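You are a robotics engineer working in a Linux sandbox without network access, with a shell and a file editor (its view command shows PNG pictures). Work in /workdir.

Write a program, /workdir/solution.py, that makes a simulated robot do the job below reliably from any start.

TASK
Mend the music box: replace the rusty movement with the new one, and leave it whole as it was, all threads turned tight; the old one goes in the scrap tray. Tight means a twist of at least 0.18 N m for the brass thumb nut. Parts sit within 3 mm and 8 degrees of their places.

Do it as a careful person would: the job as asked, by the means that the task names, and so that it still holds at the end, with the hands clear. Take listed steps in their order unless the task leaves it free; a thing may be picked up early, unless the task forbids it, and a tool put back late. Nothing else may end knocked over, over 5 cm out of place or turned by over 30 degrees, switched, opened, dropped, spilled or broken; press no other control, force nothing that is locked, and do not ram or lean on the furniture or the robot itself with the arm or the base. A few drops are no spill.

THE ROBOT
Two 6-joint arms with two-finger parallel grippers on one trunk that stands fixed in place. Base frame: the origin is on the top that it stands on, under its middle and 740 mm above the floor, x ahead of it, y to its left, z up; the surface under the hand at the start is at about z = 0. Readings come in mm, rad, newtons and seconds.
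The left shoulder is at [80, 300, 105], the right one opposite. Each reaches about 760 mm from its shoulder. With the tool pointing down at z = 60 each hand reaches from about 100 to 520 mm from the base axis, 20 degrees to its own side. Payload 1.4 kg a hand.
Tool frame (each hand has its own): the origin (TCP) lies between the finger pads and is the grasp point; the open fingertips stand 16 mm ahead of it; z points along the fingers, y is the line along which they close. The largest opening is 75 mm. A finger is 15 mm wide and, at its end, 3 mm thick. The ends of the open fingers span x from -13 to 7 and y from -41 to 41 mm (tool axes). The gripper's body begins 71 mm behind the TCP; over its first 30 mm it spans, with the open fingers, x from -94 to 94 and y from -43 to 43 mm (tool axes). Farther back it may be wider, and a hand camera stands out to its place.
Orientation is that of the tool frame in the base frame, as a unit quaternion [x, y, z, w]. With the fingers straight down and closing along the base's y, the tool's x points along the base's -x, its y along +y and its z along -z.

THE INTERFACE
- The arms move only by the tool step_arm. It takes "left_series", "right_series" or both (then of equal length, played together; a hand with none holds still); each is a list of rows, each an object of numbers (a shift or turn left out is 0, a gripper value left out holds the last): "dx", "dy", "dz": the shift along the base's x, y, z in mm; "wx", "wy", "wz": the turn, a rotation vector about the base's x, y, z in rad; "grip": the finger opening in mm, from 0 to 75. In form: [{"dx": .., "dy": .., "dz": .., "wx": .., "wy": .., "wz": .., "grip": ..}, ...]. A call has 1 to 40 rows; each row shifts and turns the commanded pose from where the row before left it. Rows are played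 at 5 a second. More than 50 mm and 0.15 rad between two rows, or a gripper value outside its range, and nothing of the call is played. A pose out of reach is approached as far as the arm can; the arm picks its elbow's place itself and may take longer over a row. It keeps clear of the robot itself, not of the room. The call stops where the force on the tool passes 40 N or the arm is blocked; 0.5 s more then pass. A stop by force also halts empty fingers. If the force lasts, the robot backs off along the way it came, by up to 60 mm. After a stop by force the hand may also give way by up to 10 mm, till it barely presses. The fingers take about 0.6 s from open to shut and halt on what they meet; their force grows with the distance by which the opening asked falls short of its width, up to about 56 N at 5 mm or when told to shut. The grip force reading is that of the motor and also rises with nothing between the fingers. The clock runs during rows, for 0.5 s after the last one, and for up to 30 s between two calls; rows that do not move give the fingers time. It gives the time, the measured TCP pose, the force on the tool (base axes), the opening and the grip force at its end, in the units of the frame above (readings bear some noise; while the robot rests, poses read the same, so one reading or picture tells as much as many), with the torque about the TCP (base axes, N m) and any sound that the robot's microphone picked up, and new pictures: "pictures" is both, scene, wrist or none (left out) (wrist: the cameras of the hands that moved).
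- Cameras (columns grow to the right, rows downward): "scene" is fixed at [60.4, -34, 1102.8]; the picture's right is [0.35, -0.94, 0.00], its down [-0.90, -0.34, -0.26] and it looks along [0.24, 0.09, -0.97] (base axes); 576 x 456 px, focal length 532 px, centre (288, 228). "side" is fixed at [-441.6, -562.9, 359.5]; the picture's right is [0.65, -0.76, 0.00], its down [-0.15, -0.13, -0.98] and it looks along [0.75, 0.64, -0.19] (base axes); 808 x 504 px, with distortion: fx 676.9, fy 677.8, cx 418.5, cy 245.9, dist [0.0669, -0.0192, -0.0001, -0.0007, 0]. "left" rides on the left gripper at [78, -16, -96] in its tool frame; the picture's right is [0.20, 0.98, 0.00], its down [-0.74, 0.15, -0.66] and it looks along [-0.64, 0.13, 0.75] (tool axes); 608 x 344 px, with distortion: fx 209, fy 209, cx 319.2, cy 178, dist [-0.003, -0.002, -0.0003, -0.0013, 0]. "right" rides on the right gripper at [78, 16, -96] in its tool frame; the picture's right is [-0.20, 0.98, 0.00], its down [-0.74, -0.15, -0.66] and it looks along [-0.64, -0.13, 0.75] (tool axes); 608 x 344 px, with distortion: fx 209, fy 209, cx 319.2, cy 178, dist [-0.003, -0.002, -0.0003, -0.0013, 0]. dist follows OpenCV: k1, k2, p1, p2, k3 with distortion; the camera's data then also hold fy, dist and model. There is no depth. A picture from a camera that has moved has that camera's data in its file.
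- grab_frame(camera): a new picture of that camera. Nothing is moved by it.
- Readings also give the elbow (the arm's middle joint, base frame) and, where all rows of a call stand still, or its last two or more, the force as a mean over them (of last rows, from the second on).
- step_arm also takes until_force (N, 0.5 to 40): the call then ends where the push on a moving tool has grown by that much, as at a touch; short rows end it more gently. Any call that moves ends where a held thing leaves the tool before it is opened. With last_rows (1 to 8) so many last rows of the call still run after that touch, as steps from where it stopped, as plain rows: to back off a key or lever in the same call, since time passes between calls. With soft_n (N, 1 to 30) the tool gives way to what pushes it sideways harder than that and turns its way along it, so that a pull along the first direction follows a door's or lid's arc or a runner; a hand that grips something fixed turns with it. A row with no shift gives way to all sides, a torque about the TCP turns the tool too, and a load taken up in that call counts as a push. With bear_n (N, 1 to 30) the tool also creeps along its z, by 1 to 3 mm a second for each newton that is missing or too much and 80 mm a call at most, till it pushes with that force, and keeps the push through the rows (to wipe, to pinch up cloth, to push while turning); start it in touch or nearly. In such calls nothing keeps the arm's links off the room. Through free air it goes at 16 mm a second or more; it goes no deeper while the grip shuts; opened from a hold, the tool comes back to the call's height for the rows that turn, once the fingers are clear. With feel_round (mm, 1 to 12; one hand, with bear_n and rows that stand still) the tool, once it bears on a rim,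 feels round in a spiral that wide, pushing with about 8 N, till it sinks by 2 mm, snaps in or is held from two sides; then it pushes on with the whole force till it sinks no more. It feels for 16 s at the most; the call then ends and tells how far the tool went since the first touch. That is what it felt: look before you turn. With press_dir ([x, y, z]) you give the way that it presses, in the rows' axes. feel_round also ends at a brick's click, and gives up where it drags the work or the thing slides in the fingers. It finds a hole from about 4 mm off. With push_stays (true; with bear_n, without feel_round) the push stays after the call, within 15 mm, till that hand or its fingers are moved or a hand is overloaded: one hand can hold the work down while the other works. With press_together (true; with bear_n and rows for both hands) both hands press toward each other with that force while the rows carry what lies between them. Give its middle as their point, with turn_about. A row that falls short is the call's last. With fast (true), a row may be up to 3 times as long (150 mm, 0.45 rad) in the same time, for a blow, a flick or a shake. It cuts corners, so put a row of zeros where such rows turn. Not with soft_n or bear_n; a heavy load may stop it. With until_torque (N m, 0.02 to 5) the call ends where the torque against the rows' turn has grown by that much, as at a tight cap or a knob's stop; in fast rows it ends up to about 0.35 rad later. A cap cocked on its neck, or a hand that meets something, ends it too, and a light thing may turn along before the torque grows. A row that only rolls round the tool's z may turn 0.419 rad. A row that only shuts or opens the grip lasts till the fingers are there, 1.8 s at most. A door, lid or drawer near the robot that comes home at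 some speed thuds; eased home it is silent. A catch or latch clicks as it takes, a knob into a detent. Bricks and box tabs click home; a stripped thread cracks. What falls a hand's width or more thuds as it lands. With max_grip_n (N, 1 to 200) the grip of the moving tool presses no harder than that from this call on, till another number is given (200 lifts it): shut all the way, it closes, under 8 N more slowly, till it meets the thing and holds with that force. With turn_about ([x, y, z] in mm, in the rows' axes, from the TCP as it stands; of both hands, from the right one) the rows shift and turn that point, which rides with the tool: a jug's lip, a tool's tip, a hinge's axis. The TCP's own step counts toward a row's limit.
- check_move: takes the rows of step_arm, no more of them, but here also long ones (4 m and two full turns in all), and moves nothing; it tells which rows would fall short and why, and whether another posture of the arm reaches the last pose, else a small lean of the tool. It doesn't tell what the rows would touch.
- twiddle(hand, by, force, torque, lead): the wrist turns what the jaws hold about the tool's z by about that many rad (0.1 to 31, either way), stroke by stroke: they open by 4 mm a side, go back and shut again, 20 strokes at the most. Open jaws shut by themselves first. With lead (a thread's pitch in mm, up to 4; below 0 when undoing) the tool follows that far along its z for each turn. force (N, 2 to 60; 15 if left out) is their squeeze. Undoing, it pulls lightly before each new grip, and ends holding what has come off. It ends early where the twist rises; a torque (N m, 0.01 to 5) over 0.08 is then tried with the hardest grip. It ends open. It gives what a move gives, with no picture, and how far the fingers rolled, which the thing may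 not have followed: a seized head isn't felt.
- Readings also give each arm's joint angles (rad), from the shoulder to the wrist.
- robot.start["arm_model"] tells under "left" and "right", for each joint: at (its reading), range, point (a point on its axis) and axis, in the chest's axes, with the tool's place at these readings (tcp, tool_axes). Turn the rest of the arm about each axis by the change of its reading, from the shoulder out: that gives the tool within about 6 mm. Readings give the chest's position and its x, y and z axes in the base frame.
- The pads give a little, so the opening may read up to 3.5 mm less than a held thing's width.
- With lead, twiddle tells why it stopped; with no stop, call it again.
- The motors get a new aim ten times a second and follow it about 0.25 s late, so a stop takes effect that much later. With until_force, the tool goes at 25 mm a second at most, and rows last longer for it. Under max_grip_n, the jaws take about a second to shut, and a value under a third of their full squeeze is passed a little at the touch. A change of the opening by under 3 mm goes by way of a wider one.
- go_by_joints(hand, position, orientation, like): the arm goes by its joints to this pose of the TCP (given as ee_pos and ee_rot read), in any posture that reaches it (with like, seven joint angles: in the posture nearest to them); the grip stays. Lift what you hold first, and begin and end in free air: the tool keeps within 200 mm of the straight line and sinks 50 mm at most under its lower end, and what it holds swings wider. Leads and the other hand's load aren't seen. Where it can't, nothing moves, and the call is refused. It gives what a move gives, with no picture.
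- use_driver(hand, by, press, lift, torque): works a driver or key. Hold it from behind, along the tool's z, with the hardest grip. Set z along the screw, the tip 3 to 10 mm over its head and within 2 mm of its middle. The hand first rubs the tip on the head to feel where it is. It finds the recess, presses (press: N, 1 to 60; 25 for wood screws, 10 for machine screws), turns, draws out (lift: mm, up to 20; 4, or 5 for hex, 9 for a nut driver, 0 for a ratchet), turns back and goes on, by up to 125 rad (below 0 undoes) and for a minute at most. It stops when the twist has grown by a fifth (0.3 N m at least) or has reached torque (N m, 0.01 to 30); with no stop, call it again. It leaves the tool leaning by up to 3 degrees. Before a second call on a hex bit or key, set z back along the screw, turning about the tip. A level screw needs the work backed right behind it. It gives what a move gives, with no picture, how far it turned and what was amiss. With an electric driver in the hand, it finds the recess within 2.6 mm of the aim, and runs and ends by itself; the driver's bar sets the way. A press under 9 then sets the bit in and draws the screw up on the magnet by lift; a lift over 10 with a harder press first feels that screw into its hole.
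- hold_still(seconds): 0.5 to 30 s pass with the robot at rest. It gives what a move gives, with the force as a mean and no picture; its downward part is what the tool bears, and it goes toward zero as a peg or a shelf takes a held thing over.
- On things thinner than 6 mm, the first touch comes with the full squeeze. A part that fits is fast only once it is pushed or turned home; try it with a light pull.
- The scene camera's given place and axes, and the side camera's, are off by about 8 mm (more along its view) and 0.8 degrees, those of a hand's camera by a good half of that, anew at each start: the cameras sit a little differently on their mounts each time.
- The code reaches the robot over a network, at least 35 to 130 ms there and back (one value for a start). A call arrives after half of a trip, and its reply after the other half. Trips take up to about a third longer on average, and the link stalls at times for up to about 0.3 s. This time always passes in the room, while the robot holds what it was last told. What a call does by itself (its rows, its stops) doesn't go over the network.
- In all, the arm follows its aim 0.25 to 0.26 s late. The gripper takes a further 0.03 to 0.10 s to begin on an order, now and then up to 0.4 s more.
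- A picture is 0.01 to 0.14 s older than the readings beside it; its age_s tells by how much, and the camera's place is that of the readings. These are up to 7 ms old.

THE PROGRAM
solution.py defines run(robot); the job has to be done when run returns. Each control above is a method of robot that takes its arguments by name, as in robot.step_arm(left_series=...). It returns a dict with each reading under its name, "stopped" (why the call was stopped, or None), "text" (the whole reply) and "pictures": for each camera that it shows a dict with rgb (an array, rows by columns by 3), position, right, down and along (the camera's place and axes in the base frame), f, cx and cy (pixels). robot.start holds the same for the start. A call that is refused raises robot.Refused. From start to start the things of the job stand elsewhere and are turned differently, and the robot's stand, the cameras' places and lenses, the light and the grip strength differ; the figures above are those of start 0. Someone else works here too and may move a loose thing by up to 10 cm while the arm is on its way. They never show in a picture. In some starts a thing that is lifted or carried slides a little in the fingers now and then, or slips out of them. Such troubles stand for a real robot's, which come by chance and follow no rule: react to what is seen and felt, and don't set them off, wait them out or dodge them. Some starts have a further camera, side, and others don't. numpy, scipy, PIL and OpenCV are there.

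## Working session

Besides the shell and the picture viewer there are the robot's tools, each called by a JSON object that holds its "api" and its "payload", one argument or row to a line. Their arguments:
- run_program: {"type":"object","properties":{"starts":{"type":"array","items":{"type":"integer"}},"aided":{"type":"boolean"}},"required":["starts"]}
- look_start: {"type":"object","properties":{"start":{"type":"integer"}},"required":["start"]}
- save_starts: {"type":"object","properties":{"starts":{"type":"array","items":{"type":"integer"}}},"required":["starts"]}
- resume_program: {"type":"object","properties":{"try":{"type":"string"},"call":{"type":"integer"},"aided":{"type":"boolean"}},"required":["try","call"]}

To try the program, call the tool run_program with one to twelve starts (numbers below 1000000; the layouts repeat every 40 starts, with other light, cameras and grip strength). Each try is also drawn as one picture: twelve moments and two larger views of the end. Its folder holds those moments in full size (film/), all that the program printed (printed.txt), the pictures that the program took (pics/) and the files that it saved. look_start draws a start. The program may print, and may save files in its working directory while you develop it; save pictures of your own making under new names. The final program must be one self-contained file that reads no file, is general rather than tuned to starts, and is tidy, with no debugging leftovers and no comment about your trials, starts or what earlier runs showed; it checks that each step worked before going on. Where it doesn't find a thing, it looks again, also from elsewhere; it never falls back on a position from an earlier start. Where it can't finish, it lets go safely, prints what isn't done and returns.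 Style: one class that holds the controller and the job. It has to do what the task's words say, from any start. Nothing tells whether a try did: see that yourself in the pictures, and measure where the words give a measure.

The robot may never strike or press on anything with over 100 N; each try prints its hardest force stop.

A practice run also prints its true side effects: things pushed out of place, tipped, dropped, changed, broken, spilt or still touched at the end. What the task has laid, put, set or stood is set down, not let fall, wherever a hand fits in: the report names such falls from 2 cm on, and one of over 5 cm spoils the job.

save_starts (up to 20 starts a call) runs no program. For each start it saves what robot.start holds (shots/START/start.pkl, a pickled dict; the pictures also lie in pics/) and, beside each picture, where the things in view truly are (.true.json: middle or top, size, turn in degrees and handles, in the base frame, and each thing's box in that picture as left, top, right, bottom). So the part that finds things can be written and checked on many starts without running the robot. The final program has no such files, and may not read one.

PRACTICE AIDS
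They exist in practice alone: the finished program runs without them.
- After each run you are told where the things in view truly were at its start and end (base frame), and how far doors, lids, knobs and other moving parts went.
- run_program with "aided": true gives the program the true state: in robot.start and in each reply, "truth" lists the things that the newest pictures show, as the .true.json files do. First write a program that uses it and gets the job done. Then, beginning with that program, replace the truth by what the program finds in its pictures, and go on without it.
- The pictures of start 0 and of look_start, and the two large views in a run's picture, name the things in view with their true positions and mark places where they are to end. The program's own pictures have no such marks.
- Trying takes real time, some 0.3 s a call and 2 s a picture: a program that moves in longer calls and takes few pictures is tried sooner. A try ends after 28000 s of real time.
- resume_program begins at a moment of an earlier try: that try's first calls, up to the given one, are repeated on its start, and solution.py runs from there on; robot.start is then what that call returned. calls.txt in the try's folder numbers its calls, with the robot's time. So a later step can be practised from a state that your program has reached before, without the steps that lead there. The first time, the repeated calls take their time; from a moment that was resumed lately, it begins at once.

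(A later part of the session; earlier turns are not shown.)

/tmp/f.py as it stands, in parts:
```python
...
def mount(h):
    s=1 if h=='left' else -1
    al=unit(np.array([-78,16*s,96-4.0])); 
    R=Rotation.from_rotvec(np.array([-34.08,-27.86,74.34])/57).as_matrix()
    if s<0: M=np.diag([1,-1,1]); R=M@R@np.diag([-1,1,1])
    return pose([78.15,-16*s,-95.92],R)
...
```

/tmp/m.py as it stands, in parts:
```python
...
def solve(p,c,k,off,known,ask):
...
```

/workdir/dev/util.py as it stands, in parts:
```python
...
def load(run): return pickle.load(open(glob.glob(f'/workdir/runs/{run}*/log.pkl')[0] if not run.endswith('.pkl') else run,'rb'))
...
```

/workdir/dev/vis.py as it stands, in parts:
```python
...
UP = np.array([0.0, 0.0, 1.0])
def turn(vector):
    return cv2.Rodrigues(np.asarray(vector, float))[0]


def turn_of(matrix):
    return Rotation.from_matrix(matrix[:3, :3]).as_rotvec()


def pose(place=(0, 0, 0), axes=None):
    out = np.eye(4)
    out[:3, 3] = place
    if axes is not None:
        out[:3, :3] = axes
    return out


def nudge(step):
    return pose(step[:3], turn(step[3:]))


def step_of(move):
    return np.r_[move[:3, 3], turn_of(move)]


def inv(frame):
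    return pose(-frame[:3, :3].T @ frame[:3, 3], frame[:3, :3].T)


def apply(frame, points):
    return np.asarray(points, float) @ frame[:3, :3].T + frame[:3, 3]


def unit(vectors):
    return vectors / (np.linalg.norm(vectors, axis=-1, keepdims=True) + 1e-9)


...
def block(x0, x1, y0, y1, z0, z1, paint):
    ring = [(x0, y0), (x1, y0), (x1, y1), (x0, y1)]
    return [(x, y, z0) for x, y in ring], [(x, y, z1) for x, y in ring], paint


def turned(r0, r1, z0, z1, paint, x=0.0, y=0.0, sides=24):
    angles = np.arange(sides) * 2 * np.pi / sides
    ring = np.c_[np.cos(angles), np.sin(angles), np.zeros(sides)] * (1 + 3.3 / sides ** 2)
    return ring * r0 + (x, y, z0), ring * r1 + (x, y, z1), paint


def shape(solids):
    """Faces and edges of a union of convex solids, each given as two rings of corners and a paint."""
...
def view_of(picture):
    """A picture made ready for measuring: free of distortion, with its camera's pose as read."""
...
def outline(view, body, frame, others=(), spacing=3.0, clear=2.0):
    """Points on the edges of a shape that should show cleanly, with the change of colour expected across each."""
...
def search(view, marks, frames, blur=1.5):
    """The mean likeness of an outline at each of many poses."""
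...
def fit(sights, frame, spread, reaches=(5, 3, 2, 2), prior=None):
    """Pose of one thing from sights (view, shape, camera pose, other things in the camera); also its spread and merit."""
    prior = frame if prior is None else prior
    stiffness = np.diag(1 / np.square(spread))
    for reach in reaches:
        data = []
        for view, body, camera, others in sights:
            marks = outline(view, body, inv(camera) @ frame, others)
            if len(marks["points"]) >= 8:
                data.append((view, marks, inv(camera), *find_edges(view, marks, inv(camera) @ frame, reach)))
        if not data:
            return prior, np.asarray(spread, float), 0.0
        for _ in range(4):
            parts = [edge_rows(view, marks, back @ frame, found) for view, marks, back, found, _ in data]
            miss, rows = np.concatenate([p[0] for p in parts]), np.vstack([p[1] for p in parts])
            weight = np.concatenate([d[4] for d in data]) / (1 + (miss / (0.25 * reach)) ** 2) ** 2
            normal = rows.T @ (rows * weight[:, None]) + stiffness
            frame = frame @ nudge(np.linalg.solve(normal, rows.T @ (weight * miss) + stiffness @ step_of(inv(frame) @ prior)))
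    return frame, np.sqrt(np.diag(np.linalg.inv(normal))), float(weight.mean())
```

View /workdir/v/a.png

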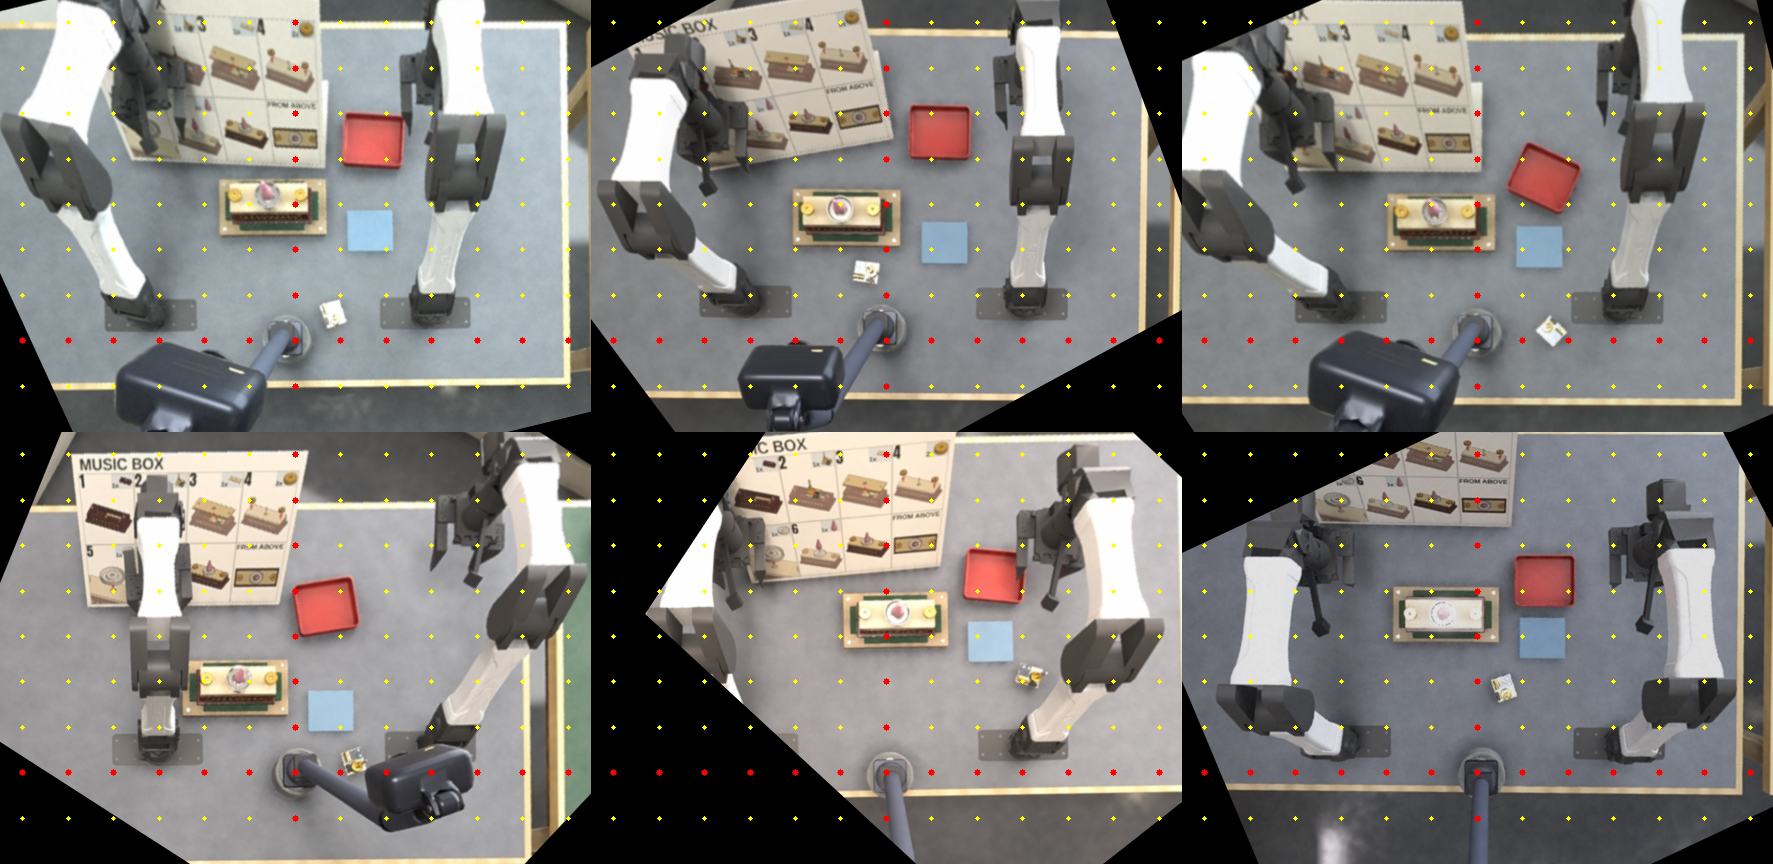

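```bash
cd /workdir; python3 - <<'EOF'
s=open('dev/vis.py').read()
s=s.replace("""            return prior, np.asarray(spread, float), 0.0""","""            return prior, np.diag(np.square(spread)), 0.0""")
s=s.replace("""    return frame, np.sqrt(np.diag(np.linalg.inv(normal))), float(weight.mean())""","""    return frame, np.linalg.inv(normal), float(weight.mean())""")
s=s.replace("also its spread and merit","also its covariance and merit")
open('dev/vis.py','w').write(s)
EOF
cat > dev/model.py <<'EOF'


# ---------------------------------------------------------------- the arm

JOINTS = [0, 1, 3, 4, 5, 6]
HANDS = dict(left=1, right=-1)


def arm_of(start, hand):
    model, chest = start["arm_model"][hand], np.array(start["chest position"])
    return dict(home=np.array(model["at"])[JOINTS], range=np.array(model["range"])[JOINTS], side=HANDS[hand],
                points=np.array(model["point"])[JOINTS] + chest, axes=unit(np.array(model["axis"])[JOINTS]),
                tool=pose(model["tcp"] + chest, Rotation.from_matrix(np.array(model["tool_axes"]).T).as_matrix()))


def forward(arm, joints):
    """The tool's pose at these joint angles, and its change with each of them."""
    frame, axes, points = np.eye(4), np.zeros((6, 3)), np.zeros((6, 3))
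    for n, (axis, point) in enumerate(zip(arm["axes"], arm["points"])):
        axes[n], points[n] = frame[:3, :3] @ axis, apply(frame, point)
        swing = turn(axis * (joints[n] - arm["home"][n]))
        frame = frame @ pose(point - swing @ point, swing)
    frame = frame @ arm["tool"]
    return frame, np.vstack([np.cross(axes, frame[:3, 3] - points).T, axes.T])


def bearing(arm, place):
    return np.arctan2(place[1] - arm["points"][0, 1], place[0] - arm["points"][0, 0])


def wrap(angle):
    return (angle + np.pi) % (2 * np.pi) - np.pi


def heading(frame):
    return np.arctan2(frame[1, 0], frame[0, 0])


def upright(place, yaw=0.0):
    return pose(place, turn(UP * yaw))


def pointing(place, yaw, lean=0.0):
    """A tool pose with the fingers down and the camera looking along the yaw; lean tips the fingers that way."""
    return pose(place, turn(UP * yaw) @ turn([0, np.pi - lean, 0]))


def raised(frame, by):
    return pose(UP * by) @ frame


def joints_for(arm, goal, joints=None):
    """Joint angles, elbow up, that put the tool at a pose; None where the arm is too short."""
    if joints is None:
        toward = bearing(arm, goal[:3, 3] - 44 * goal[:3, 0])
        roll = wrap(heading(goal) + np.pi - toward)
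        joints = np.array([-arm["side"] * toward, 0.2, 1.8, 1.14, 1.57, arm["side"] * roll])
    scale = np.array([1, 1, 1, 200, 200, 200])
    for _ in range(25):
        frame, change = forward(arm, joints)
        miss = np.r_[goal[:3, 3] - frame[:3, 3], turn_of(goal @ inv(frame))] * scale
        if np.abs(miss).max() < 0.01:
            return joints
        change = change * scale[:, None]
        step = np.linalg.solve(change.T @ change + np.eye(6), change.T @ miss)
        joints = joints + step * min(1, 0.5 / np.abs(step).max())
    return None


def slack(arm, joints):
    return -1.0 if joints is None else min((joints - arm["range"][:, 0]).min(), (arm["range"][:, 1] - joints).min())


def finger_solids(opening, paint):
    solids = []
    for side in (-1, 1):
        rings = [[(back, side * (opening / 2 + inner), z), (front, side * (opening / 2 + inner), z),
                  (front, side * (opening / 2 + outer), z), (back, side * (opening / 2 + outer), z)]
                 for z, front, back, inner, outer in FINGER]
        solids += [(a, b, paint) for a, b in zip(rings, rings[1:])]
    return solids


def palm_solid(opening):
    return block(-110, 14, -opening / 2 - 40, opening / 2 + 40, -75, -44, "mask")


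def hand_points(opening):
    """Points over the underside of the hand, its camera and the wrist, in the tool's frame."""
    depths, _, backs, _, outers = np.array(FINGER)[::-1].T
    points = []
    for z in np.linspace(depths[-1], -28, 7):
        back = np.interp(z, depths, backs) if z > -27 else -110
        for x in np.linspace(6, back, int((6 - back) / 9) + 2):
            points += [(x, side * (opening / 2 + y), z) for side in (-1, 1) for y in (0, np.interp(z, depths, outers))]
    wide = max(opening / 2 + 25, 45)
    points += [(x, y, -52) for x in np.linspace(-100, 10, 9) for y in np.linspace(-wide, wide, 9)]
    points += [(x, y, -80) for x in np.linspace(20, 98, 6) for y in np.linspace(-34, 34, 5)]
    points += [(-44 + 85 * np.cos(a), 85 * np.sin(a), z) for a in np.arange(0, 6.2, 0.4) for z in (-135, -200, -270)]
    return np.array(points)


def gap(points, obstacles):
    """The least distance from points to obstacles, which are boxes: (pose, low corner, high corner)."""
    least = np.inf
    for frame, low, high in obstacles:
        local = apply(inv(frame), points)
        out = np.maximum(low - local, local - high)
        least = min(least, (np.linalg.norm(np.maximum(out, 0), axis=-1) + np.minimum(out.max(-1), 0)).min())
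    return least


# ---------------------------------------------------------------- the things

TIP = 15.5
FINGER = [(TIP, 6.0, -5.8, 0.0, 2.75), (-11.6, 6.1, -30.2, 0.8, 7.5), (-48.0, 6.3, -62.0, 3.0, 22.4)]

BOARD = ([block(-60, 60, -115, 115, 0, 14, "board")]
         + [turned(3.6, 3.6, 14, 15.5, "screw", x, y, 12) for x in (-48, 48) for y in (-103, 103)]
         + [block(40 * s, 51.8 * s, -70, 70, 14, 22.5, "fence") for s in (-1, 1)]
         + [block(-29.7, 29.7, 86 * s, 100 * s, 14, 22.5, "fence") for s in (-1, 1)])
CASE = [block(-38.4, 38.4, -84.6, 84.6, 14, 21, "case"), block(-31.8, 31.8, -79.3, 79.3, 21, 54, "case")]
SOLIDS = dict(
    cone=[turned(12, 12, 0, 10, "pink"), turned(12, 2.8, 10, 54.3, "pink")],
    dish=[turned(27.1, 27.1, 3.4, 12, "metal")],
    nut=[turned(6, 6, 0, 4.6, "brass", sides=12), turned(12.7, 12.7, 4.6, 13.8, "brass")],
    cover=[block(-29.1, 29.1, -79.2, 79.2, 0, 8, "cover")],
    movement=[block(-26, 26, -22, 22, 0, 4, "metal"), turned(3, 3, 4, 74, "metal", -12, 0, 12)],
)
SEATS = {"cone": (0, 0, 75.5), "dish": (0, 0, 63.5), "left nut": (0, 67, 62), "right nut": (0, -67, 62), "cover": (0, 0, 54)}
EOF
cat > dev/ctl.py <<'EOF'


class Mender:
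    BACK_OFF = np.array([0.014, -0.025, -0.03, 0.02, 0.014, 0.02])

    def __init__(self, robot):
        self.robot = robot
        self.now = robot.start
        self.arms = {hand: arm_of(robot.start, hand) for hand in HANDS}
        self.joints = {hand: self.read_joints(hand) for hand in HANDS}
        self.aim = {hand: self.read_pose(hand) for hand in HANDS}
        self.lead = {hand: np.zeros(6) for hand in HANDS}
        self.mount = {}
        self.slots = {hand: dict(zero=slice(n, n + 6), play=slice(n + 6, n + 12), mount=slice(n + 12, n + 18))
                      for hand, n in zip(HANDS, (3, 21))}
        self.state = np.zeros(39)
        self.cov = np.diag(np.square([25, 25, 0.05] + 2 * ([0.035] * 6 + [PLAY] * 6 + [3, 3, 6] + [0.008] * 3)))
        self.on_box = list(SEATS)
        self.loose = {}
        self.held = {}
        self.furniture = {}

    # ------------------------------------------------------------ readings and where the hands truly are

    def read_pose(self, hand):
        return pose(self.now[hand + "_ee_pos"], Rotation.from_quat(self.now[hand + "_ee_rot"]).as_matrix())

    def read_joints(self, hand):
        read = np.array(self.now[hand + "_joint angles"])[JOINTS]
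        finer = joints_for(self.arms[hand], self.read_pose(hand), read)
        return read if finer is None else finer

    def opening(self, hand):
        return float(self.now[hand + "_grip_width"])

    def take(self, reply):
        """Takes over the readings of a reply; what is known of the joints' play fades as they move."""
        self.now = reply
        for hand in HANDS:
            joints, play = self.read_joints(hand), self.slots[hand]["play"]
            keep = np.ones(len(self.state))
            keep[play] = np.exp(-np.abs(joints - self.joints[hand]) / 0.3)
            self.state *= keep
            self.cov = self.cov * np.outer(keep, keep) + np.diag((1 - keep ** 2) * PLAY ** 2)
            self.joints[hand] = joints
        return reply

    def offset(self, hand, state=None):
        state = self.state if state is None else state
        return state[self.slots[hand]["zero"]] + state[self.slots[hand]["play"]]

    def tool(self, hand, state=None):
        return forward(self.arms[hand], self.joints[hand] + self.offset(hand, state))[0]

    def eye(self, hand, state=None):
        """The hand camera's pose in the tool's frame."""
        return self.mount[hand] @ nudge((self.state if state is None else state)[self.slots[hand]["mount"]])

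    def camera(self, hand, state=None):
        return self.tool(hand, state) @ self.eye(hand, state)

    def box(self, state=None):
        x, y, yaw = (self.state if state is None else state)[:3]
        return upright((x, y, 0), yaw)

    def learn(self, predict, measured, cov):
        """A Kalman step on a measured pose, which predict gives as a function of the state."""
        before = self.state.copy()
        for _ in range(2):
            base = inv(predict(self.state))
            change = np.array([step_of(base @ predict(self.state + step)) for step in np.eye(len(before)) * 1e-4]).T * 1e4
            gain = self.cov @ change.T @ np.linalg.inv(change @ self.cov @ change.T + cov)
            self.state = before + gain @ (step_of(base @ measured) + change @ (self.state - before))
        self.cov = self.cov - gain @ change @ self.cov
        self.cov = (self.cov + self.cov.T) / 2

    # ------------------------------------------------------------ moving

    def play(self, hand, path, grip=None, rest=0, **options):
        """Commands a path of joint angles; False where it was cut short."""
        poses = [self.aim[hand]] + [forward(self.arms[hand], joints)[0] for joints in path]
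        rows = []
        for a, b in zip(poses, poses[1:]):
            step = np.r_[b[:3, 3] - a[:3, 3], turn_of(b @ inv(a))]
            n = int(max(np.linalg.norm(step[:3]) / 45, np.linalg.norm(step[3:]) / 0.14)) + 1
            rows += [dict(zip(("dx", "dy", "dz", "wx", "wy", "wz"), (step / n).tolist())) for _ in range(n)]
        rows += [dict(dx=0.0) for _ in range(rest)]
        if grip is not None:
            rows[0]["grip"] = float(grip)
        for n in range(0, len(rows), 40):
            reply = self.take(self.robot.step_arm(**{hand + "_series": rows[n:n + 40]}, **options))
            if reply["stopped"] or "out of reach" in reply["text"]:
                self.aim[hand] = self.read_pose(hand)
                return False
        self.aim[hand] = poses[-1]
        return True

    def jaws(self, hand, opening, force=None):
        options = {} if force is None else dict(max_grip_n=force)
        self.take(self.robot.step_arm(**{hand + "_series": [dict(grip=float(opening)), dict(dx=0.0)]}, **options))
        return self.opening(hand)

    def reach(self, hand, goal, lean=0.0, margin=0.03, near=None):
        """Motor angles for a true tool pose; the fingers may lean outward by so much where the wrist needs it."""
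        arm = self.arms[hand]
        axis = turn(UP * bearing(arm, goal[:3, 3])) @ [0, -1, 0]
        for angle in np.arange(0, lean + 0.01, 0.06):
            joints = joints_for(arm, pose(goal[:3, 3], turn(axis * angle) @ goal[:3, :3]), near)
            if joints is not None and slack(arm, joints - self.offset(hand)) > margin:
                return joints - self.offset(hand)
        return None

    def between(self, hand, a, b, pace=30.0):
        """Joint angles from a to b, one set for each row."""
        moved = inv(forward(self.arms[hand], a)[0]) @ forward(self.arms[hand], b)[0]
        n = int(max(np.linalg.norm(moved[:3, 3]) / pace, np.abs(b - a).max() * 280 / pace)) + 1
        return list(np.linspace(a, b, n + 1)[1:])

    def line(self, hand, a, b, pace, lean=0.0):
        """Joint angles along a straight line between two true poses; None where one can't be reached."""
        shift, swing = b[:3, 3] - a[:3, 3], turn_of(b @ inv(a))
        n = int(max(np.linalg.norm(shift), np.linalg.norm(swing) * 200) / pace) + 1
        path = [self.reach(hand, pose(a[:3, 3] + shift * s, turn(swing * s) @ a[:3, :3]), lean, 0.02)
                for s in np.arange(1, n + 1) / n]
        return None if any(joints is None for joints in path) else path

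    def slide(self, hand, goal, pace=8.0, lean=0.0, **options):
        """Moves straight to a true pose, with the command as far ahead of the arm as it is now."""
        lag = joints_for(self.arms[hand], self.aim[hand], self.joints[hand]) - self.joints[hand]
        path = self.line(hand, self.tool(hand), goal, pace, lean)
        if path is None:
            raise RuntimeError("a straight move is out of reach")
        return self.play(hand, [joints + lag for joints in path], **options)

    def settle(self, hand, goal, within=0.6, tries=4):
        """Brings the tool onto a true pose, each time from the same side, so that friction acts alike."""
        arm = self.arms[hand]
        back = self.BACK_OFF * [1, 1, 1, 1, arm["side"], 1]
        for _ in range(tries):
            want = self.reach(hand, goal, margin=0.0)
            if want is None:
                raise RuntimeError("a pose is out of reach")
            aim = want + self.lead[hand]
            path = [np.clip(aim + back * s, *(arm["range"] + (0.01, -0.01)).T) for s in (1, 1, 0.6, 0.3, 0.1, 0)]
            self.play(hand, path, rest=1)
            self.lead[hand] = np.clip(self.lead[hand] + want - self.joints[hand], -0.04, 0.04)
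            miss = step_of(inv(goal) @ self.tool(hand))
            if np.linalg.norm(miss[:2]) < within and abs(miss[2]) < 2 * within and np.linalg.norm(miss[3:]) < within / 80:
                break
        return miss

    def obstacles(self, skip=()):
        things = {"pole": (np.eye(4), (-55, -55, 0), (55, 55, 600))}
        things.update({hand + " base": (pose(arm["points"][0] * (1, 1, 0)), (-45, -45, 0), (45, 45, 130))
                       for hand, arm in self.arms.items()})
        things.update(self.furniture)
        things["board"] = (self.box(), (-60, -115, 0), (60, 115, 23))
        things["case"] = (self.box(), (-33, -80, 0), (33, 80, 76))
        things["spindle"] = (self.box(), (-12, -12, 0), (12, 12, 131 if "cone" in self.on_box else 97))
        for name, frame in self.loose.items():
            things[name] = (frame, *self.bounds(name))
        return [thing for name, thing in things.items() if name not in skip]

    def bounds(self, name):
        corners = SHAPES[name.split()[-1]]["ends"].reshape(-1, 3)
        return corners.min(0), corners.max(0)

    def cloud(self, hand, opening=None):
        """Points over the hand and what it holds."""
        points = hand_points(self.opening(hand) if opening is None else opening)
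        if hand in self.held:
            name, grasp = self.held[hand]
            ends = SHAPES[name.split()[-1]]["ends"]
            own = np.vstack([ends[:, 0] + (ends[:, 1] - ends[:, 0]) * s for s in np.arange(0, 1, 0.125)])
            points = np.vstack([points, apply(grasp, np.unique(np.round(own / 4) * 4, axis=0))])
        return points

    def room(self, hand, path, points, obstacles):
        frames = np.array([forward(self.arms[hand], joints + self.offset(hand))[0] for joints in path])
        return gap(points @ frames[:, :3, :3].transpose(0, 2, 1) + frames[:, None, :3, 3], obstacles)

    def travel(self, hand, goal, grip=None, lean=0.0):
        """Goes up, across and down to a true pose, no higher than is needed to clear everything."""
        arm, here = self.arms[hand], self.tool(hand)
        points, obstacles = self.cloud(hand, max(self.opening(hand), grip or 0)), self.obstacles()
        end = self.reach(hand, goal, lean, 0.02)
        if end is None:
            raise RuntimeError("a pose is out of reach")
        best = None
        for height in np.arange(max(here[2, 3], goal[2, 3]), 260, 15):
            tops = [raised(frame, height - frame[2, 3]) for frame in (here, goal)]
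            a, b = (self.reach(hand, top, 0.7, 0.02) for top in tops)
            if a is None or b is None:
                break
            tucked = np.r_[(a[0] + b[0]) / 2, -0.25, 1.75, 1.45, 1.57, (a[5] + b[5]) / 2]
            for cost, across in ((0, self.between(hand, a, b)),
                                 (3, self.between(hand, a, tucked) + self.between(hand, tucked, b))):
                room = min(self.room(hand, [a] + across, points, obstacles), 15) - cost - height / 100
                if best is None or room > best[0]:
                    best = (room, tops, across)
            if best[0] > 14.9 - height / 100:
                break
        if best is None:
            raise RuntimeError("no way to a pose")
        _, tops, across = best
        up = self.line(hand, here, tops[0], 25, 0.7) if tops[0][2, 3] > here[2, 3] + 1 else []
        down = self.line(hand, tops[1], goal, 20, 0.7) if tops[1][2, 3] > goal[2, 3] + 1 else []
        path = up + up[-1:] + across + across[-1:] * bool(down) + down
        return self.play(hand, path, grip=grip, rest=1)

    # ------------------------------------------------------------ seeing

    def picture(self, camera):
        reply = self.robot.grab_frame(camera=camera)
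        return view_of(reply["pictures"][camera])

    def calibrate_fingers(self, hand):
        """Finds where the hand's camera sits, from the fingers' outline at several openings."""
        views = []
        for opening in (20, 50, 75):
            self.jaws(hand, opening)
            views.append((self.picture(hand), self.opening(hand)))
        self.mount[hand] = inv(self.read_pose(hand)) @ views[-1][0]["frame"]
        back = inv(self.mount[hand])
        sights = [(view, shape([(apply(back, a), apply(back, b), paint) for a, b, paint in finger_solids(opening, "finger")]),
                   np.eye(4), [(shape([palm_solid(opening)]), back)]) for view, opening in views]
        across = np.arange(-10.5, 11, 1.5)
        frames = np.array([pose((x, y, z)) for x in across for y in across for z in range(-20, 21, 2)])
        score = sum(search(view, outline(view, body, np.eye(4), others, 6), frames) for view, body, _, others in sights)
        frame, cov, merit = fit(sights, frames[score.argmax()], [30, 30, 30, 0.02, 0.02, 0.02], prior=np.eye(4))
        self.learn(lambda state: inv(nudge(state[self.slots[hand]["mount"]])), frame, cov)
        return merit

    def box_shape(self, without=()):
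        solids = BOARD + CASE
        for name in self.on_box:
            if name not in without:
                solids = solids + [(np.add(a, SEATS[name]), np.add(b, SEATS[name]), paint)
                                   for a, b, paint in SOLIDS[name.split()[-1]]]
        return shape(solids)

    def scenery(self, hand, skip=()):
        """What a hand's camera should see, as (shape, pose in the camera)."""
        back, opening = inv(self.camera(hand)), self.opening(hand)
        things = [(shape(finger_solids(opening, "mask") + [palm_solid(opening)]), inv(self.eye(hand)))]
        if "box" not in skip:
            things.append((self.box_shape(skip), back @ self.box()))
        things += [(SHAPES[name.split()[-1]], back @ frame) for name, frame in self.loose.items() if name not in skip]
        if hand in self.held and self.held[hand][0] not in skip:
            name, grasp = self.held[hand]
            things.append((SHAPES[name.split()[-1]], inv(self.eye(hand)) @ grasp))
        return things

    def sight_box(self, hand, view, sweep=0):
        """Fits the box in a hand camera's picture and learns from it where the hand is; gives the fit's merit."""
        body, others = self.box_shape(), self.scenery(hand, ["box"])
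        guess = start = inv(self.camera(hand)) @ self.box()
        if sweep:
            tilts = np.arange(-sweep, sweep + 1, 2.5) / view["focal"][0]
            turns = Rotation.from_rotvec([(a, b, c) for a in tilts for b in tilts for c in (-0.06, 0, 0.06)])
            frames = np.array([pose(axes=axes) for axes in turns.as_matrix()]) @ guess
            start = frames[search(view, outline(view, body, guess, others, 7, 1), frames).argmax()]
        frame, cov, merit = fit([(view, body, np.eye(4), others)], start, [20, 20, 20, 0.1, 0.1, 0.1],
                                (8, 6, 4, 3, 2, 2) if sweep else (5, 3, 2, 2))
        if merit > 0.2:
            play = self.slots[hand]["play"]
            self.cov[play, play] += np.eye(6) * (PLAY / 2) ** 2
            self.learn(lambda state: inv(self.camera(hand, state)) @ self.box(state), frame, cov)
        return merit
EOF
cat >> dev/model.py <<'EOF'
SHAPES = {kind: shape(solids) for kind, solids in SOLIDS.items()}
PLAY = 0.003
EOF
cat > dev/harness.py <<'EOF'


import pickle, time, glob, os, traceback
np.set_printoptions(precision=2, suppress=True, linewidth=220)
class Rec:
    """Development only: logs every call, and replays the first calls of an earlier try."""
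    def __init__(s, robot, replay=None, upto=10**9, folder='.'):
        s._r=robot; s.n=0; s.calls=[]; s.old=[]; s.upto=upto; s.folder=folder
        s.Refused=getattr(robot,'Refused',KeyError); s.f=open(folder+'/trace.txt','w'); s.t0=time.time(); s.out=open(folder+'/calls.pkl','wb')
        if replay: s.old=read_calls(replay); s.start=s.old[0][2]
        else: s.start=robot.start
        s._keep('start',{},s.start)
    def _keep(s,name,kw,res):
        r=res
        if isinstance(res,dict) and res.get('pictures'):
            r=dict(res,pictures={c:dict(p,rgb=cv2.imencode('.png',np.asarray(p['rgb']),[cv2.IMWRITE_PNG_COMPRESSION,1])[1]) for c,p in res['pictures'].items()})
        if s._r is not None: pickle.dump((name,kw,r),s.out); s.out.flush()
    def say(s,*a): print('   ',*a,file=s.f,flush=True)
    def __getattr__(s,name):
        def call(**kw):
            s.n+=1
            if s.n<len(s.old) and s.n<=s.upto:
                nm,k0,res=s.old[s.n]
                if nm!=name: s.say('REPLAY MISMATCH',s.n,nm,name); raise SystemExit('replay mismatch at %d %s %s'%(s.n,nm,name))
            elif s._r is None: raise SystemExit('end of replay')
            else:
                try: res=getattr(s._r,name)(**kw)
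                except s.Refused as e: res={'refused':str(e),'text':'REFUSED '+str(e)}
            s._keep(name,kw,res)
            h='left' if 'left_series' in kw or kw.get('hand')=='left' or kw.get('camera')=='left' else 'right'
            k={a:(len(b) if a.endswith('series') else b) for a,b in kw.items()}
            extra=[l for l in res['text'].split('\n') if not l.startswith(('left_','right_','t:','chest')) and 'joints allow' not in l]
            if name!='grab_frame' and h+'_ee_pos' in res: print(s.n,name,k,'t',res['t'],res[h+'_ee_pos'],'F',res[h+'_ft_force'],'T',res[h+'_wrist_torque'],'g',res[h+'_grip_width'],res[h+'_grip_force'],res.get('stopped') or '',*extra,file=s.f,flush=True)
            else: print(s.n,name,k,*([] if name=='grab_frame' else extra),file=s.f,flush=True)
            if 'refused' in res: raise s.Refused(res['refused'])
            return res
        return call
def read_calls(run):
    out=[]
    with open(glob.glob('/workdir/runs/%s/calls.pkl'%run)[0],'rb') as f:
        while True:
            try: name,kw,r=pickle.load(f)
            except EOFError: break
            if isinstance(r,dict):
                for p in (r.get('pictures') or {}).values(): p['rgb']=cv2.imdecode(p['rgb'],1)
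            out.append((name,kw,r))
    return out
EOF
cat > dev/ex1.py <<'EOF'
def truth(res,name):
    return [t for t in res['truth'] if t['name']==name]
def explore(robot):
    m=Mender(robot); say=robot.say; h='left'; arm=m.arms[h]; snaps=[]
    T={t['name']:t for t in robot.start['truth']}
    m.state[:2]=T['music box case']['centre'][:2]
    t=T['leaflet']; fr=upright(t['centre'][:2]+[0],np.radians(t['yaw']+90))@pose((-96.5,0,0),turn([0,0.468,0]))
    m.furniture['leaflet']=(fr,(0,-210,0),(200,210,297))
    t=T['scrap tray']; m.furniture['tray']=(upright(t['centre'][:2]+[0],np.radians(t['yaw'])),(-65,-55,0),(65,55,22))
    t=T['new movement']; m.loose['new movement']=upright(t['centre'][:2]+[t['foot_top_z'][0]],np.radians(t['yaw']))
    def look(tag,sweep=0,box=True):
        v=m.picture(h); before=m.tool(h); q=m.sight_box(h,v,sweep) if box else 0
        say('look',tag,'merit %.2f'%q,'moved',step_of(inv(before)@m.tool(h))*[1,1,1,57,57,57],'box',m.state[:3],'tool in box',apply(inv(m.box()),m.tool(h)[:3,3]))
        snaps.append(dict(n=robot.n,tag=tag,camera=m.camera(h),tool=m.tool(h),eye=m.eye(h),box=m.box(),opening=m.opening(h),on_box=list(m.on_box),held=dict(m.held),loose=dict(m.loose),h=h))
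        pickle.dump(snaps,open('snaps.pkl','wb'))
    def at(p): return apply(m.box(),p)
    def settle(goal,**k): say('settle',m.settle(h,goal,**k)*[1,1,1,57,57,57],'lead',m.lead[h]*1000)
    m.travel(h,pointing((230,400,160),0.5),lean=0.5)
    say('fingers',m.calibrate_fingers(h),m.state[15:21])
    az=bearing(arm,at((0,0,0)))
    for k,(sw,z,back) in enumerate(((0,175,30),(-1.0,170,20),(1.0,170,20))):
        p=at((0,0,z))-back*np.array([np.cos(az+sw),np.sin(az+sw),0])
        m.travel(h,pointing(p,az+sw),lean=0.5); look('cal',40 if k==0 else 15)
    say('zero',m.state[3:9]*57,'mount',m.state[15:21]*[1,1,1,57,57,57])
    def pick(name,p,yaw,opening,force,lift,hover=25):
        goal=pointing(p,yaw)
        m.travel(h,raised(goal,max(hover,150-p[2] if name=='cone' else 0)),grip=opening); look(name+' above')
        m.slide(h,raised(goal,8)); settle(raised(goal,5)); m.slide(h,goal,4); look(name+' around')
        say('grip',m.jaws(h,0,force)); look(name+' gripped')
        m.held[h]=(name,inv(m.tool(h))@m.box()@pose(SEATS[name])); m.on_box.remove(name)
        m.slide(h,raised(m.tool(h),lift),6); look(name+' lifted')
    def put(spot,opening,yaw=None):
        name,grasp=m.held[h]
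        tool=pointing(list(spot)+[0],bearing(arm,spot) if yaw is None else yaw); goal=raised(tool,-(tool@grasp)[2,3])
        m.travel(h,raised(goal,15)); look(name+' over table',box=False); settle(raised(goal,6),within=1.5)
        for _ in range(4):
            m.slide(h,raised(m.tool(h),-2.5),3); say('height',(m.tool(h)@grasp)[2,3])
        f=m.tool(h)@grasp; m.jaws(h,opening); m.loose[name]=upright((f[0,3],f[1,3],0),heading(f)); del m.held[h]
        m.slide(h,raised(m.tool(h),25)); look(name+' put',box=False)
        m.slide(h,raised(m.tool(h),35),15); look(name+' put',box=False)
    pick('cone',at((0,0,77+TIP)),az,50,15,35); put((200,450),50)
    pick('dish',at((0,0,66+TIP)),az,75,15,45); put((120,520),75)
    for sw in (-1.2,0,1.2):
        m.travel(h,pointing(at((0,0,125)),az+sw)); look('spindle')
    p=at((0,67,65+TIP)); goal=pointing(p,bearing(arm,p))
    m.travel(h,raised(goal,35),grip=42); look('nut above'); m.slide(h,raised(goal,8)); settle(raised(goal,3)); m.slide(h,goal,4); look('nut around')
    for by in (-6.3,-6.3):
        m.take(robot.twiddle(hand=h,by=by,force=25,lead=-1.0)); m.aim[h]=m.read_pose(h); look('nut turned')
def run(robot):
    explore(Rec(robot))
EOF
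cat dev/vis.py dev/model.py dev/ctl.py dev/harness.py dev/ex1.py > solution.py; python3 -c "import solution"
```

```text
(no output)
```

{"api": "run_program", "payload": {
  "starts": [38],
  "aided": true
}}

```text
start 38: the program ran to its end; ended at 234 s after 79 calls; force stops 0; side effects: music deck is still touched; picture: runs/005_start38/film.png
truly, at the start (base frame, mm): new movement middle [116.0, 144.0, 37.0], turned 163.0 degrees; pale wooden cover middle [240.0, 180.0, 58.0], turned -90.0 degrees; silver ring dish middle [240.0, 180.0, 70.0], turned -90.0 degrees; pink ring cone middle [240.0, 180.0, 103.0], turned -90.0 degrees; brass thumb nut middle [240.0, 247.0, 69.0], turned -90.0 degrees; brass thumb nut middle [240.0, 113.0, 69.0], turned -90.0 degrees; music scrap top [360.0, -58.0, 4.0], turned -105.0 degrees; leaflet middle [437.0, 264.0, 133.0], turned -79.0 degrees; music box case middle [240.0, 180.0, 44.0], turned -90.0 degrees; scrap tray middle [360.0, -58.0, 11.0], turned -105.0 degrees; blue parts mat middle [190.0, -30.0, 3.0], turned -90.0 degrees; white stock tub middle [568.0, -644.0, 35.0], turned -90.0 degrees
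truly, at the end (base frame, mm): new movement middle [116.0, 144.0, 37.0], turned 163.0 degrees; pale wooden cover middle [240.0, 180.0, 58.0], turned -91.0 degrees; silver ring dish middle [120.0, 517.0, 6.0], turned 19.0 degrees; pink ring cone middle [196.0, 447.0, 28.0], turned -9.0 degrees; brass thumb nut middle [241.0, 247.0, 69.0], turned -19.0 degrees; brass thumb nut middle [239.0, 113.0, 69.0], turned -91.0 degrees; rusty movement middle [240.0, 167.0, 59.0], turned -90.0 degrees; music scrap top [360.0, -58.0, 4.0], turned -105.0 degrees; music box case middle [240.0, 180.0, 44.0], turned -91.0 degrees; leaflet middle [437.0, 264.0, 133.0], turned -79.0 degrees; scrap tray middle [360.0, -58.0, 11.0], turned -105.0 degrees; blue parts mat middle [190.0, -30.0, 3.0], turned -90.0 degrees; white stock tub middle [568.0, -644.0, 35.0], turned -90.0 degrees
```

```bash
cd /workdir; d=$(ls -d runs/*|tail -1); echo $d; cut -c1-260 $d/trace.txt | sed 's/step_arm {.left_series.: /S/; s/grab_frame.*/pic/' | grep -v " pic$"
```

```text
runs/005_start38
1 S13} t 3.3 [229.6, 399.9, 163.5] F [1.3, 1.2, 2.6] T [-0.05, 0.05, 0.01] g 75.0 0.1 
2 S2} t 4.7 [229.7, 399.9, 163.0] F [-0.9, -0.6, 0.5] T [-0.04, 0.02, -0.01] g 20.4 0.0 
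4 S2} t 6.0 [229.7, 399.9, 163.0] F [-0.4, 0.7, 0.8] T [-0.06, 0.01, 0.0] g 50.4 0.0 
6 S2} t 7.2 [229.7, 399.9, 162.9] F [-0.1, -0.3, 1.5] T [0.0, 0.01, -0.02] g 75.0 0.0 
    fingers 0.7932011886560553 [ 0.    0.35 -3.39 -0.   -0.01 -0.  ]
8 S14} t 10.9 [215.3, 196.8, 175.5] F [0.5, 1.4, -1.7] T [-0.06, -0.02, -0.07] g 75.0 0.1 
    look cal merit 0.40 moved [-2.41  0.16 -1.18  0.41 -1.04 -1.28] box [244.92 179.31  -0.02] tool in box [-27.96  15.69 176.82]
10 S12} t 14.3 [242.4, 201.2, 167.9] F [-2.5, 0.0, -1.6] T [-0.01, -0.07, 0.02] g 75.0 0.0 
    look cal merit 0.43 moved [-4.73  5.35  0.42 -0.26 -0.32  0.25] box [250.69 175.07  -0.02] tool in box [ -1.91  20.74 168.64]
12 S21} t 19.4 [223.4, 171.5, 168.8] F [1.7, -0.6, 2.3] T [-0.02, 0.03, -0.05] g 75.0 0.1 
    look cal merit 0.40 moved [ 2.67  1.98 -0.03 -0.25  0.05 -0.25] box [247.65 177.07  -0.02] tool in box [-18.57  -9.84 170.46]
    zero [-0.35  0.23 -0.58 -0.79 -0.42  1.1 ] mount [-0.24  0.23 -3.4  -0.16 -0.31 -0.24]
14 S13} t 22.8 [243.2, 181.2, 150.2] F [1.8, -0.5, 1.9] T [0.02, 0.04, 0.04] g 50.0 0.1 
    look cone above merit 0.37 moved [ 0.71 -0.01 -0.34 -0.07 -0.08 -0.24] box [246.92 177.3   -0.02] tool in box [  0.16   0.16 151.13]
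16 S7} t 24.9 [243.7, 180.5, 101.5] F [1.8, 0.1, 1.8] T [0.04, 0.04, 0.01] g 50.0 0.2 
17 S7} t 26.9 [244.1, 180.8, 99.6] F [-0.1, 0.1, 1.0] T [0.03, 0.0, 0.01] g 50.0 0.0 
18 S7} t 28.9 [243.5, 180.7, 95.4] F [0.1, -1.3, 1.3] T [0.02, 0.04, 0.02] g 50.0 0.1 
19 S7} t 30.9 [243.4, 180.7, 97.1] F [0.6, -1.3, 1.4] T [0.02, 0.02, 0.05] g 50.0 0.1 
    settle [ 0.02 -0.33 -0.5  -0.06 -0.17 -0.15] lead [-1.47  9.48  1.92  0.02 -1.8  -9.29]
20 S2} t 31.9 [243.9, 180.9, 92.5] F [-1.0, 0.0, 0.6] T [0.06, 0.03, 0.05] g 50.0 0.0 
    look cone around merit 0.35 moved [-0.35 -0.49  0.2  -0.17  0.01  0.02] box [247.05 177.02  -0.01] tool in box [ 0.96 -0.59 93.2 ]
22 S2, 'max_grip_n': 15} t 34.9 [243.7, 181.5, 92.1] F [0.3, -1.3, 1.5] T [0.08, 0.0, 0.01] g 23.1 9.8 
    grip 23.1
    look cone gripped merit 0.38 moved [ 0.27 -0.15  0.03 -0.06  0.08 -0.09] box [246.81 177.16  -0.01] tool in box [ 0.69 -0.11 92.77]
24 S6} t 36.9 [242.4, 182.3, 121.4] F [-1.2, 1.0, -3.1] T [0.0, -0.08, -0.02] g 23.1 9.7 
    look cone lifted merit 0.42 moved [-1.43 -0.    0.28  0.01 -0.22  0.03] box [247.09 177.03  -0.01] tool in box [  0.08   0.16 121.69]
26 S24} t 42.5 [193.5, 446.9, 33.9] F [0.1, -1.0, 1.6] T [-0.04, 0.07, 0.02] g 23.1 10.0 
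    look cone over table merit 0.00 moved [0. 0. 0. 0. 0. 0.] box [247.09 177.03  -0.01] tool in box [-51.71 273.43  34.25]
28 S7} t 44.6 [194.4, 446.6, 22.7] F [0.6, 0.2, 1.5] T [-0.01, 0.03, 0.02] g 23.1 10.1 
    settle [-0.42  0.7   0.28 -0.14 -0.09  0.42] lead [-1.6   8.79  1.54  2.62 -4.25 -2.04]
29 S1} t 45.4 [194.1, 446.4, 19.9] F [0.6, -0.1, 1.6] T [0.02, 0.07, 0.04] g 23.1 10.1 
    height 2.907093960093203
30 S1} t 46.1 [194.0, 446.1, 18.2] F [0.2, -0.3, 1.7] T [-0.01, 0.04, 0.02] g 23.1 9.7 
    height 1.2024656362513646
31 S1} t 46.9 [193.9, 446.1, 16.7] F [1.2, 0.0, 3.0] T [0.04, 0.02, 0.06] g 23.1 10.3 
    height -0.30160424110040296
32 S1} t 47.7 [194.2, 445.9, 16.5] F [0.0, 0.1, 4.1] T [0.07, 0.0, 0.04] g 23.1 9.9 
    height -0.5022838663410312
33 S2} t 48.9 [200.9, 439.7, 17.7] F [0.9, -4.0, 5.8] T [0.1, 0.02, -0.03] g 49.8 0.0 
34 S4} t 50.2 [194.3, 442.0, 32.2] F [-1.9, -2.1, -2.6] T [-0.03, -0.11, 0.03] g 50.1 0.0 
    look cone put merit 0.00 moved [0. 0. 0. 0. 0. 0.] box [247.09 177.03  -0.01] tool in box [-50.77 268.34  32.44]
36 S3} t 51.5 [194.0, 441.6, 68.4] F [0.0, -0.6, -2.6] T [0.0, -0.07, 0.04] g 50.1 0.0 
    look cone put merit 0.00 moved [0. 0. 0. 0. 0. 0.] box [247.09 177.03  -0.01] tool in box [-51.24 267.74  68.8 ]
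38 S22} t 56.7 [243.6, 180.0, 109.0] F [1.3, 1.1, 0.4] T [-0.01, 0.0, -0.01] g 75.0 0.0 
    look dish above merit 0.40 moved [ 0.08 -0.36 -0.38  0.06 -0.06  0.02] box [246.95 177.04  -0.01] tool in box [  0.88  -1.57 109.97]
40 S3} t 58.0 [242.4, 182.2, 87.8] F [0.8, 0.2, 2.1] T [-0.02, 0.04, -0.04] g 75.0 0.1 
41 S7} t 60.0 [243.1, 181.3, 85.8] F [0.3, -0.5, 1.4] T [0.03, 0.0, 0.05] g 75.0 0.0 
    settle [-0.48 -0.13 -0.13  0.03  0.1  -0.31] lead [-0.91  5.39  5.12  0.67 -3.78 -6.84]
42 S2} t 61.0 [242.2, 182.0, 80.9] F [0.2, -1.4, 1.2] T [0.02, 0.01, 0.03] g 75.0 0.1 
    look dish around merit 0.33 moved [ 0.14 -0.02  0.22 -0.09  0.11  0.02] box [246.81 177.04  -0.01] tool in box [-0.41  0.35 81.48]
44 S2, 'max_grip_n': 15} t 63.6 [242.7, 182.1, 80.6] F [0.3, -0.1, 0.7] T [0.0, 0.01, 0.03] g 52.6 10.0 
    grip 52.6
    look dish gripped merit 0.33 moved [ 0.03 -0.15 -0.02 -0.1   0.07  0.06] box [246.71 177.14  -0.01] tool in box [ 0.11  0.26 81.22]
46 S8} t 65.9 [241.8, 183.2, 118.5] F [-0.3, -0.2, -2.4] T [0.01, -0.01, 0.03] g 52.6 9.4 
    look dish lifted merit 0.45 moved [-0.93 -0.35  0.17  0.11 -0.2  -0.03] box [246.95 177.08  -0.01] tool in box [ -0.69   0.76 118.73]
48 S29} t 72.6 [115.1, 514.4, 33.5] F [-0.4, -0.1, 1.1] T [-0.03, 0.04, -0.05] g 52.6 9.6 
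    look dish over table merit 0.00 moved [0. 0. 0. 0. 0. 0.] box [246.95 177.08  -0.01] tool in box [-132.81  341.91   33.78]
50 S7} t 74.7 [116.9, 512.8, 22.6] F [0.3, -0.8, 1.3] T [-0.01, 0.05, 0.03] g 52.6 9.7 
    settle [ 1.   -0.28  0.86  0.11 -0.23 -0.04] lead [-0.64 11.28 -4.41  8.25 -1.91 -7.38]
51 S1} t 75.4 [116.6, 512.6, 20.1] F [1.6, 0.5, 1.7] T [-0.02, 0.07, 0.04] g 52.6 9.4 
    height 2.6375660794206297
52 S1} t 76.2 [116.9, 513.2, 18.8] F [0.2, 0.8, 2.3] T [0.08, 0.11, 0.01] g 52.6 9.4 
    height 1.3208697505141984
53 S1} t 77.0 [117.0, 513.4, 18.6] F [0.2, -0.1, 4.1] T [0.04, 0.06, 0.02] g 52.6 10.1 
    height 1.1385063427462079
54 S1} t 77.8 [117.0, 513.4, 18.5] F [0.5, 1.4, 6.3] T [-0.02, 0.1, 0.0] g 52.6 10.1 
    height 1.0377474786165912
55 S2} t 79.0 [122.7, 511.9, 19.1] F [1.9, -0.7, 7.3] T [0.2, 0.2, -0.02] g 74.3 0.0 
56 S4} t 80.3 [119.0, 509.3, 32.5] F [0.1, -3.0, -2.1] T [0.0, -0.06, 0.07] g 74.8 0.0 
    look dish put merit 0.00 moved [0. 0. 0. 0. 0. 0.] box [246.95 177.08  -0.01] tool in box [-128.77  336.76   32.7 ]
58 S3} t 81.6 [119.0, 508.4, 66.4] F [0.8, -2.7, -3.8] T [0.08, -0.06, 0.02] g 74.8 0.0 
    look dish put merit 0.00 moved [0. 0. 0. 0. 0. 0.] box [246.95 177.08  -0.01] tool in box [-128.81  335.63   66.77]
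60 S40} t 90.4 [266.3, 228.8, 154.1] F [2.0, -0.9, 1.7] T [-0.02, 0.02, 0.07] g 74.8 0.1 
61 S9} t 92.8 [245.3, 179.8, 124.7] F [2.0, -1.7, 1.8] T [0.01, 0.04, 0.04] g 74.8 0.0 
    look spindle merit 0.45 moved [ 0.74 -3.33  0.54  0.27  0.04 -0.14] box [244.16 176.86  -0.01] tool in box [  1.13   0.57 125.25]
63 S11} t 95.8 [240.8, 181.5, 124.7] F [-1.7, 1.6, -2.2] T [-0.02, 0.02, -0.07] g 74.8 0.2 
    look spindle merit 0.48 moved [ 0.1  -1.72 -0.02  0.06 -0.17 -0.23] box [243.35 177.19  -0.  ] tool in box [ -2.67  -0.96 125.27]
65 S11} t 98.7 [241.6, 180.3, 123.8] F [1.2, -0.9, 1.1] T [0.0, 0.04, -0.04] g 74.8 0.1 
    look spindle merit 0.45 moved [-0.42  0.77 -0.18  0.04 -0.17  0.03] box [243.32 178.12  -0.  ] tool in box [  0.81  -1.64 125.1 ]
67 S16} t 102.7 [242.9, 248.9, 115.8] F [2.7, -1.3, 1.3] T [-0.01, 0.04, 0.06] g 41.7 0.1 
    look nut above merit 0.38 moved [-0.47 -0.12 -0.77  0.04  0.05 -0.08] box [243.87 177.88  -0.  ] tool in box [  0.81  67.17 117.2 ]
69 S4} t 104.3 [241.4, 249.0, 88.6] F [1.1, -0.3, 1.5] T [0.03, 0.04, 0.02] g 41.7 0.1 
70 S7} t 106.3 [241.9, 248.6, 84.5] F [-1.0, -0.7, 1.3] T [0.03, 0.02, 0.02] g 41.7 0.0 
71 S7} t 108.4 [240.7, 249.6, 82.7] F [0.4, -1.0, 1.3] T [0.08, 0.0, 0.02] g 41.7 0.1 
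72 S7} t 110.4 [241.2, 248.4, 81.8] F [-0.2, -0.6, 2.1] T [0.08, 0.04, 0.03] g 41.7 0.1 
73 S7} t 112.4 [241.4, 250.1, 82.8] F [-0.6, -1.9, 1.2] T [-0.01, 0.01, 0.04] g 41.7 0.0 
    settle [ 0.19  1.04 -0.47 -0.16  0.07  0.23] lead [-1.61  7.38  8.28 -6.67 -4.83 -4.18]
74 S1} t 113.1 [241.3, 250.0, 78.9] F [-0.3, 0.7, 2.2] T [0.04, 0.04, 0.0] g 41.7 0.1 
    look nut around merit 0.35 moved [-0.41  0.25 -0.11 -0.05  0.05 -0.04] box [244.18 177.52  -0.  ] tool in box [-0.2  68.68 80.19]
76 twiddle {'hand': 'left', 'by': -6.3, 'force': 25, 'lead': -1.0} t 186.8 [232.6, 247.9, 77.3] F [-1.2, 0.0, 0.4] T [-0.05, 0.05, -0.03] g 74.5 0.0  fingers rolled: -1.117 strokes: 4
    look nut turned merit 0.39 moved [-0.06  0.13 -0.82  0.35  0.17  0.29] box [243.5  178.96  -0.  ] tool in box [-6.15 68.58 80.  ]
78 twiddle {'hand': 'left', 'by': -6.3, 'force': 25, 'lead': -1.0} t 234.1 [209.3, 262.6, 72.0] F [-1.4, 1.5, 1.8] T [-0.02, 0.12, -0.03] g 0.0 39.4 the grip shut on nothing fingers rolled: 0.0 strokes: 0 stopped: the grip shut on nothing
    look nut turned merit 0.32 moved [-0.82 -0.97 -0.29 -0.09 -0.04 -0.48] box [244.75 179.13   0.  ] tool in box [-29.87  84.67  74.12]
```

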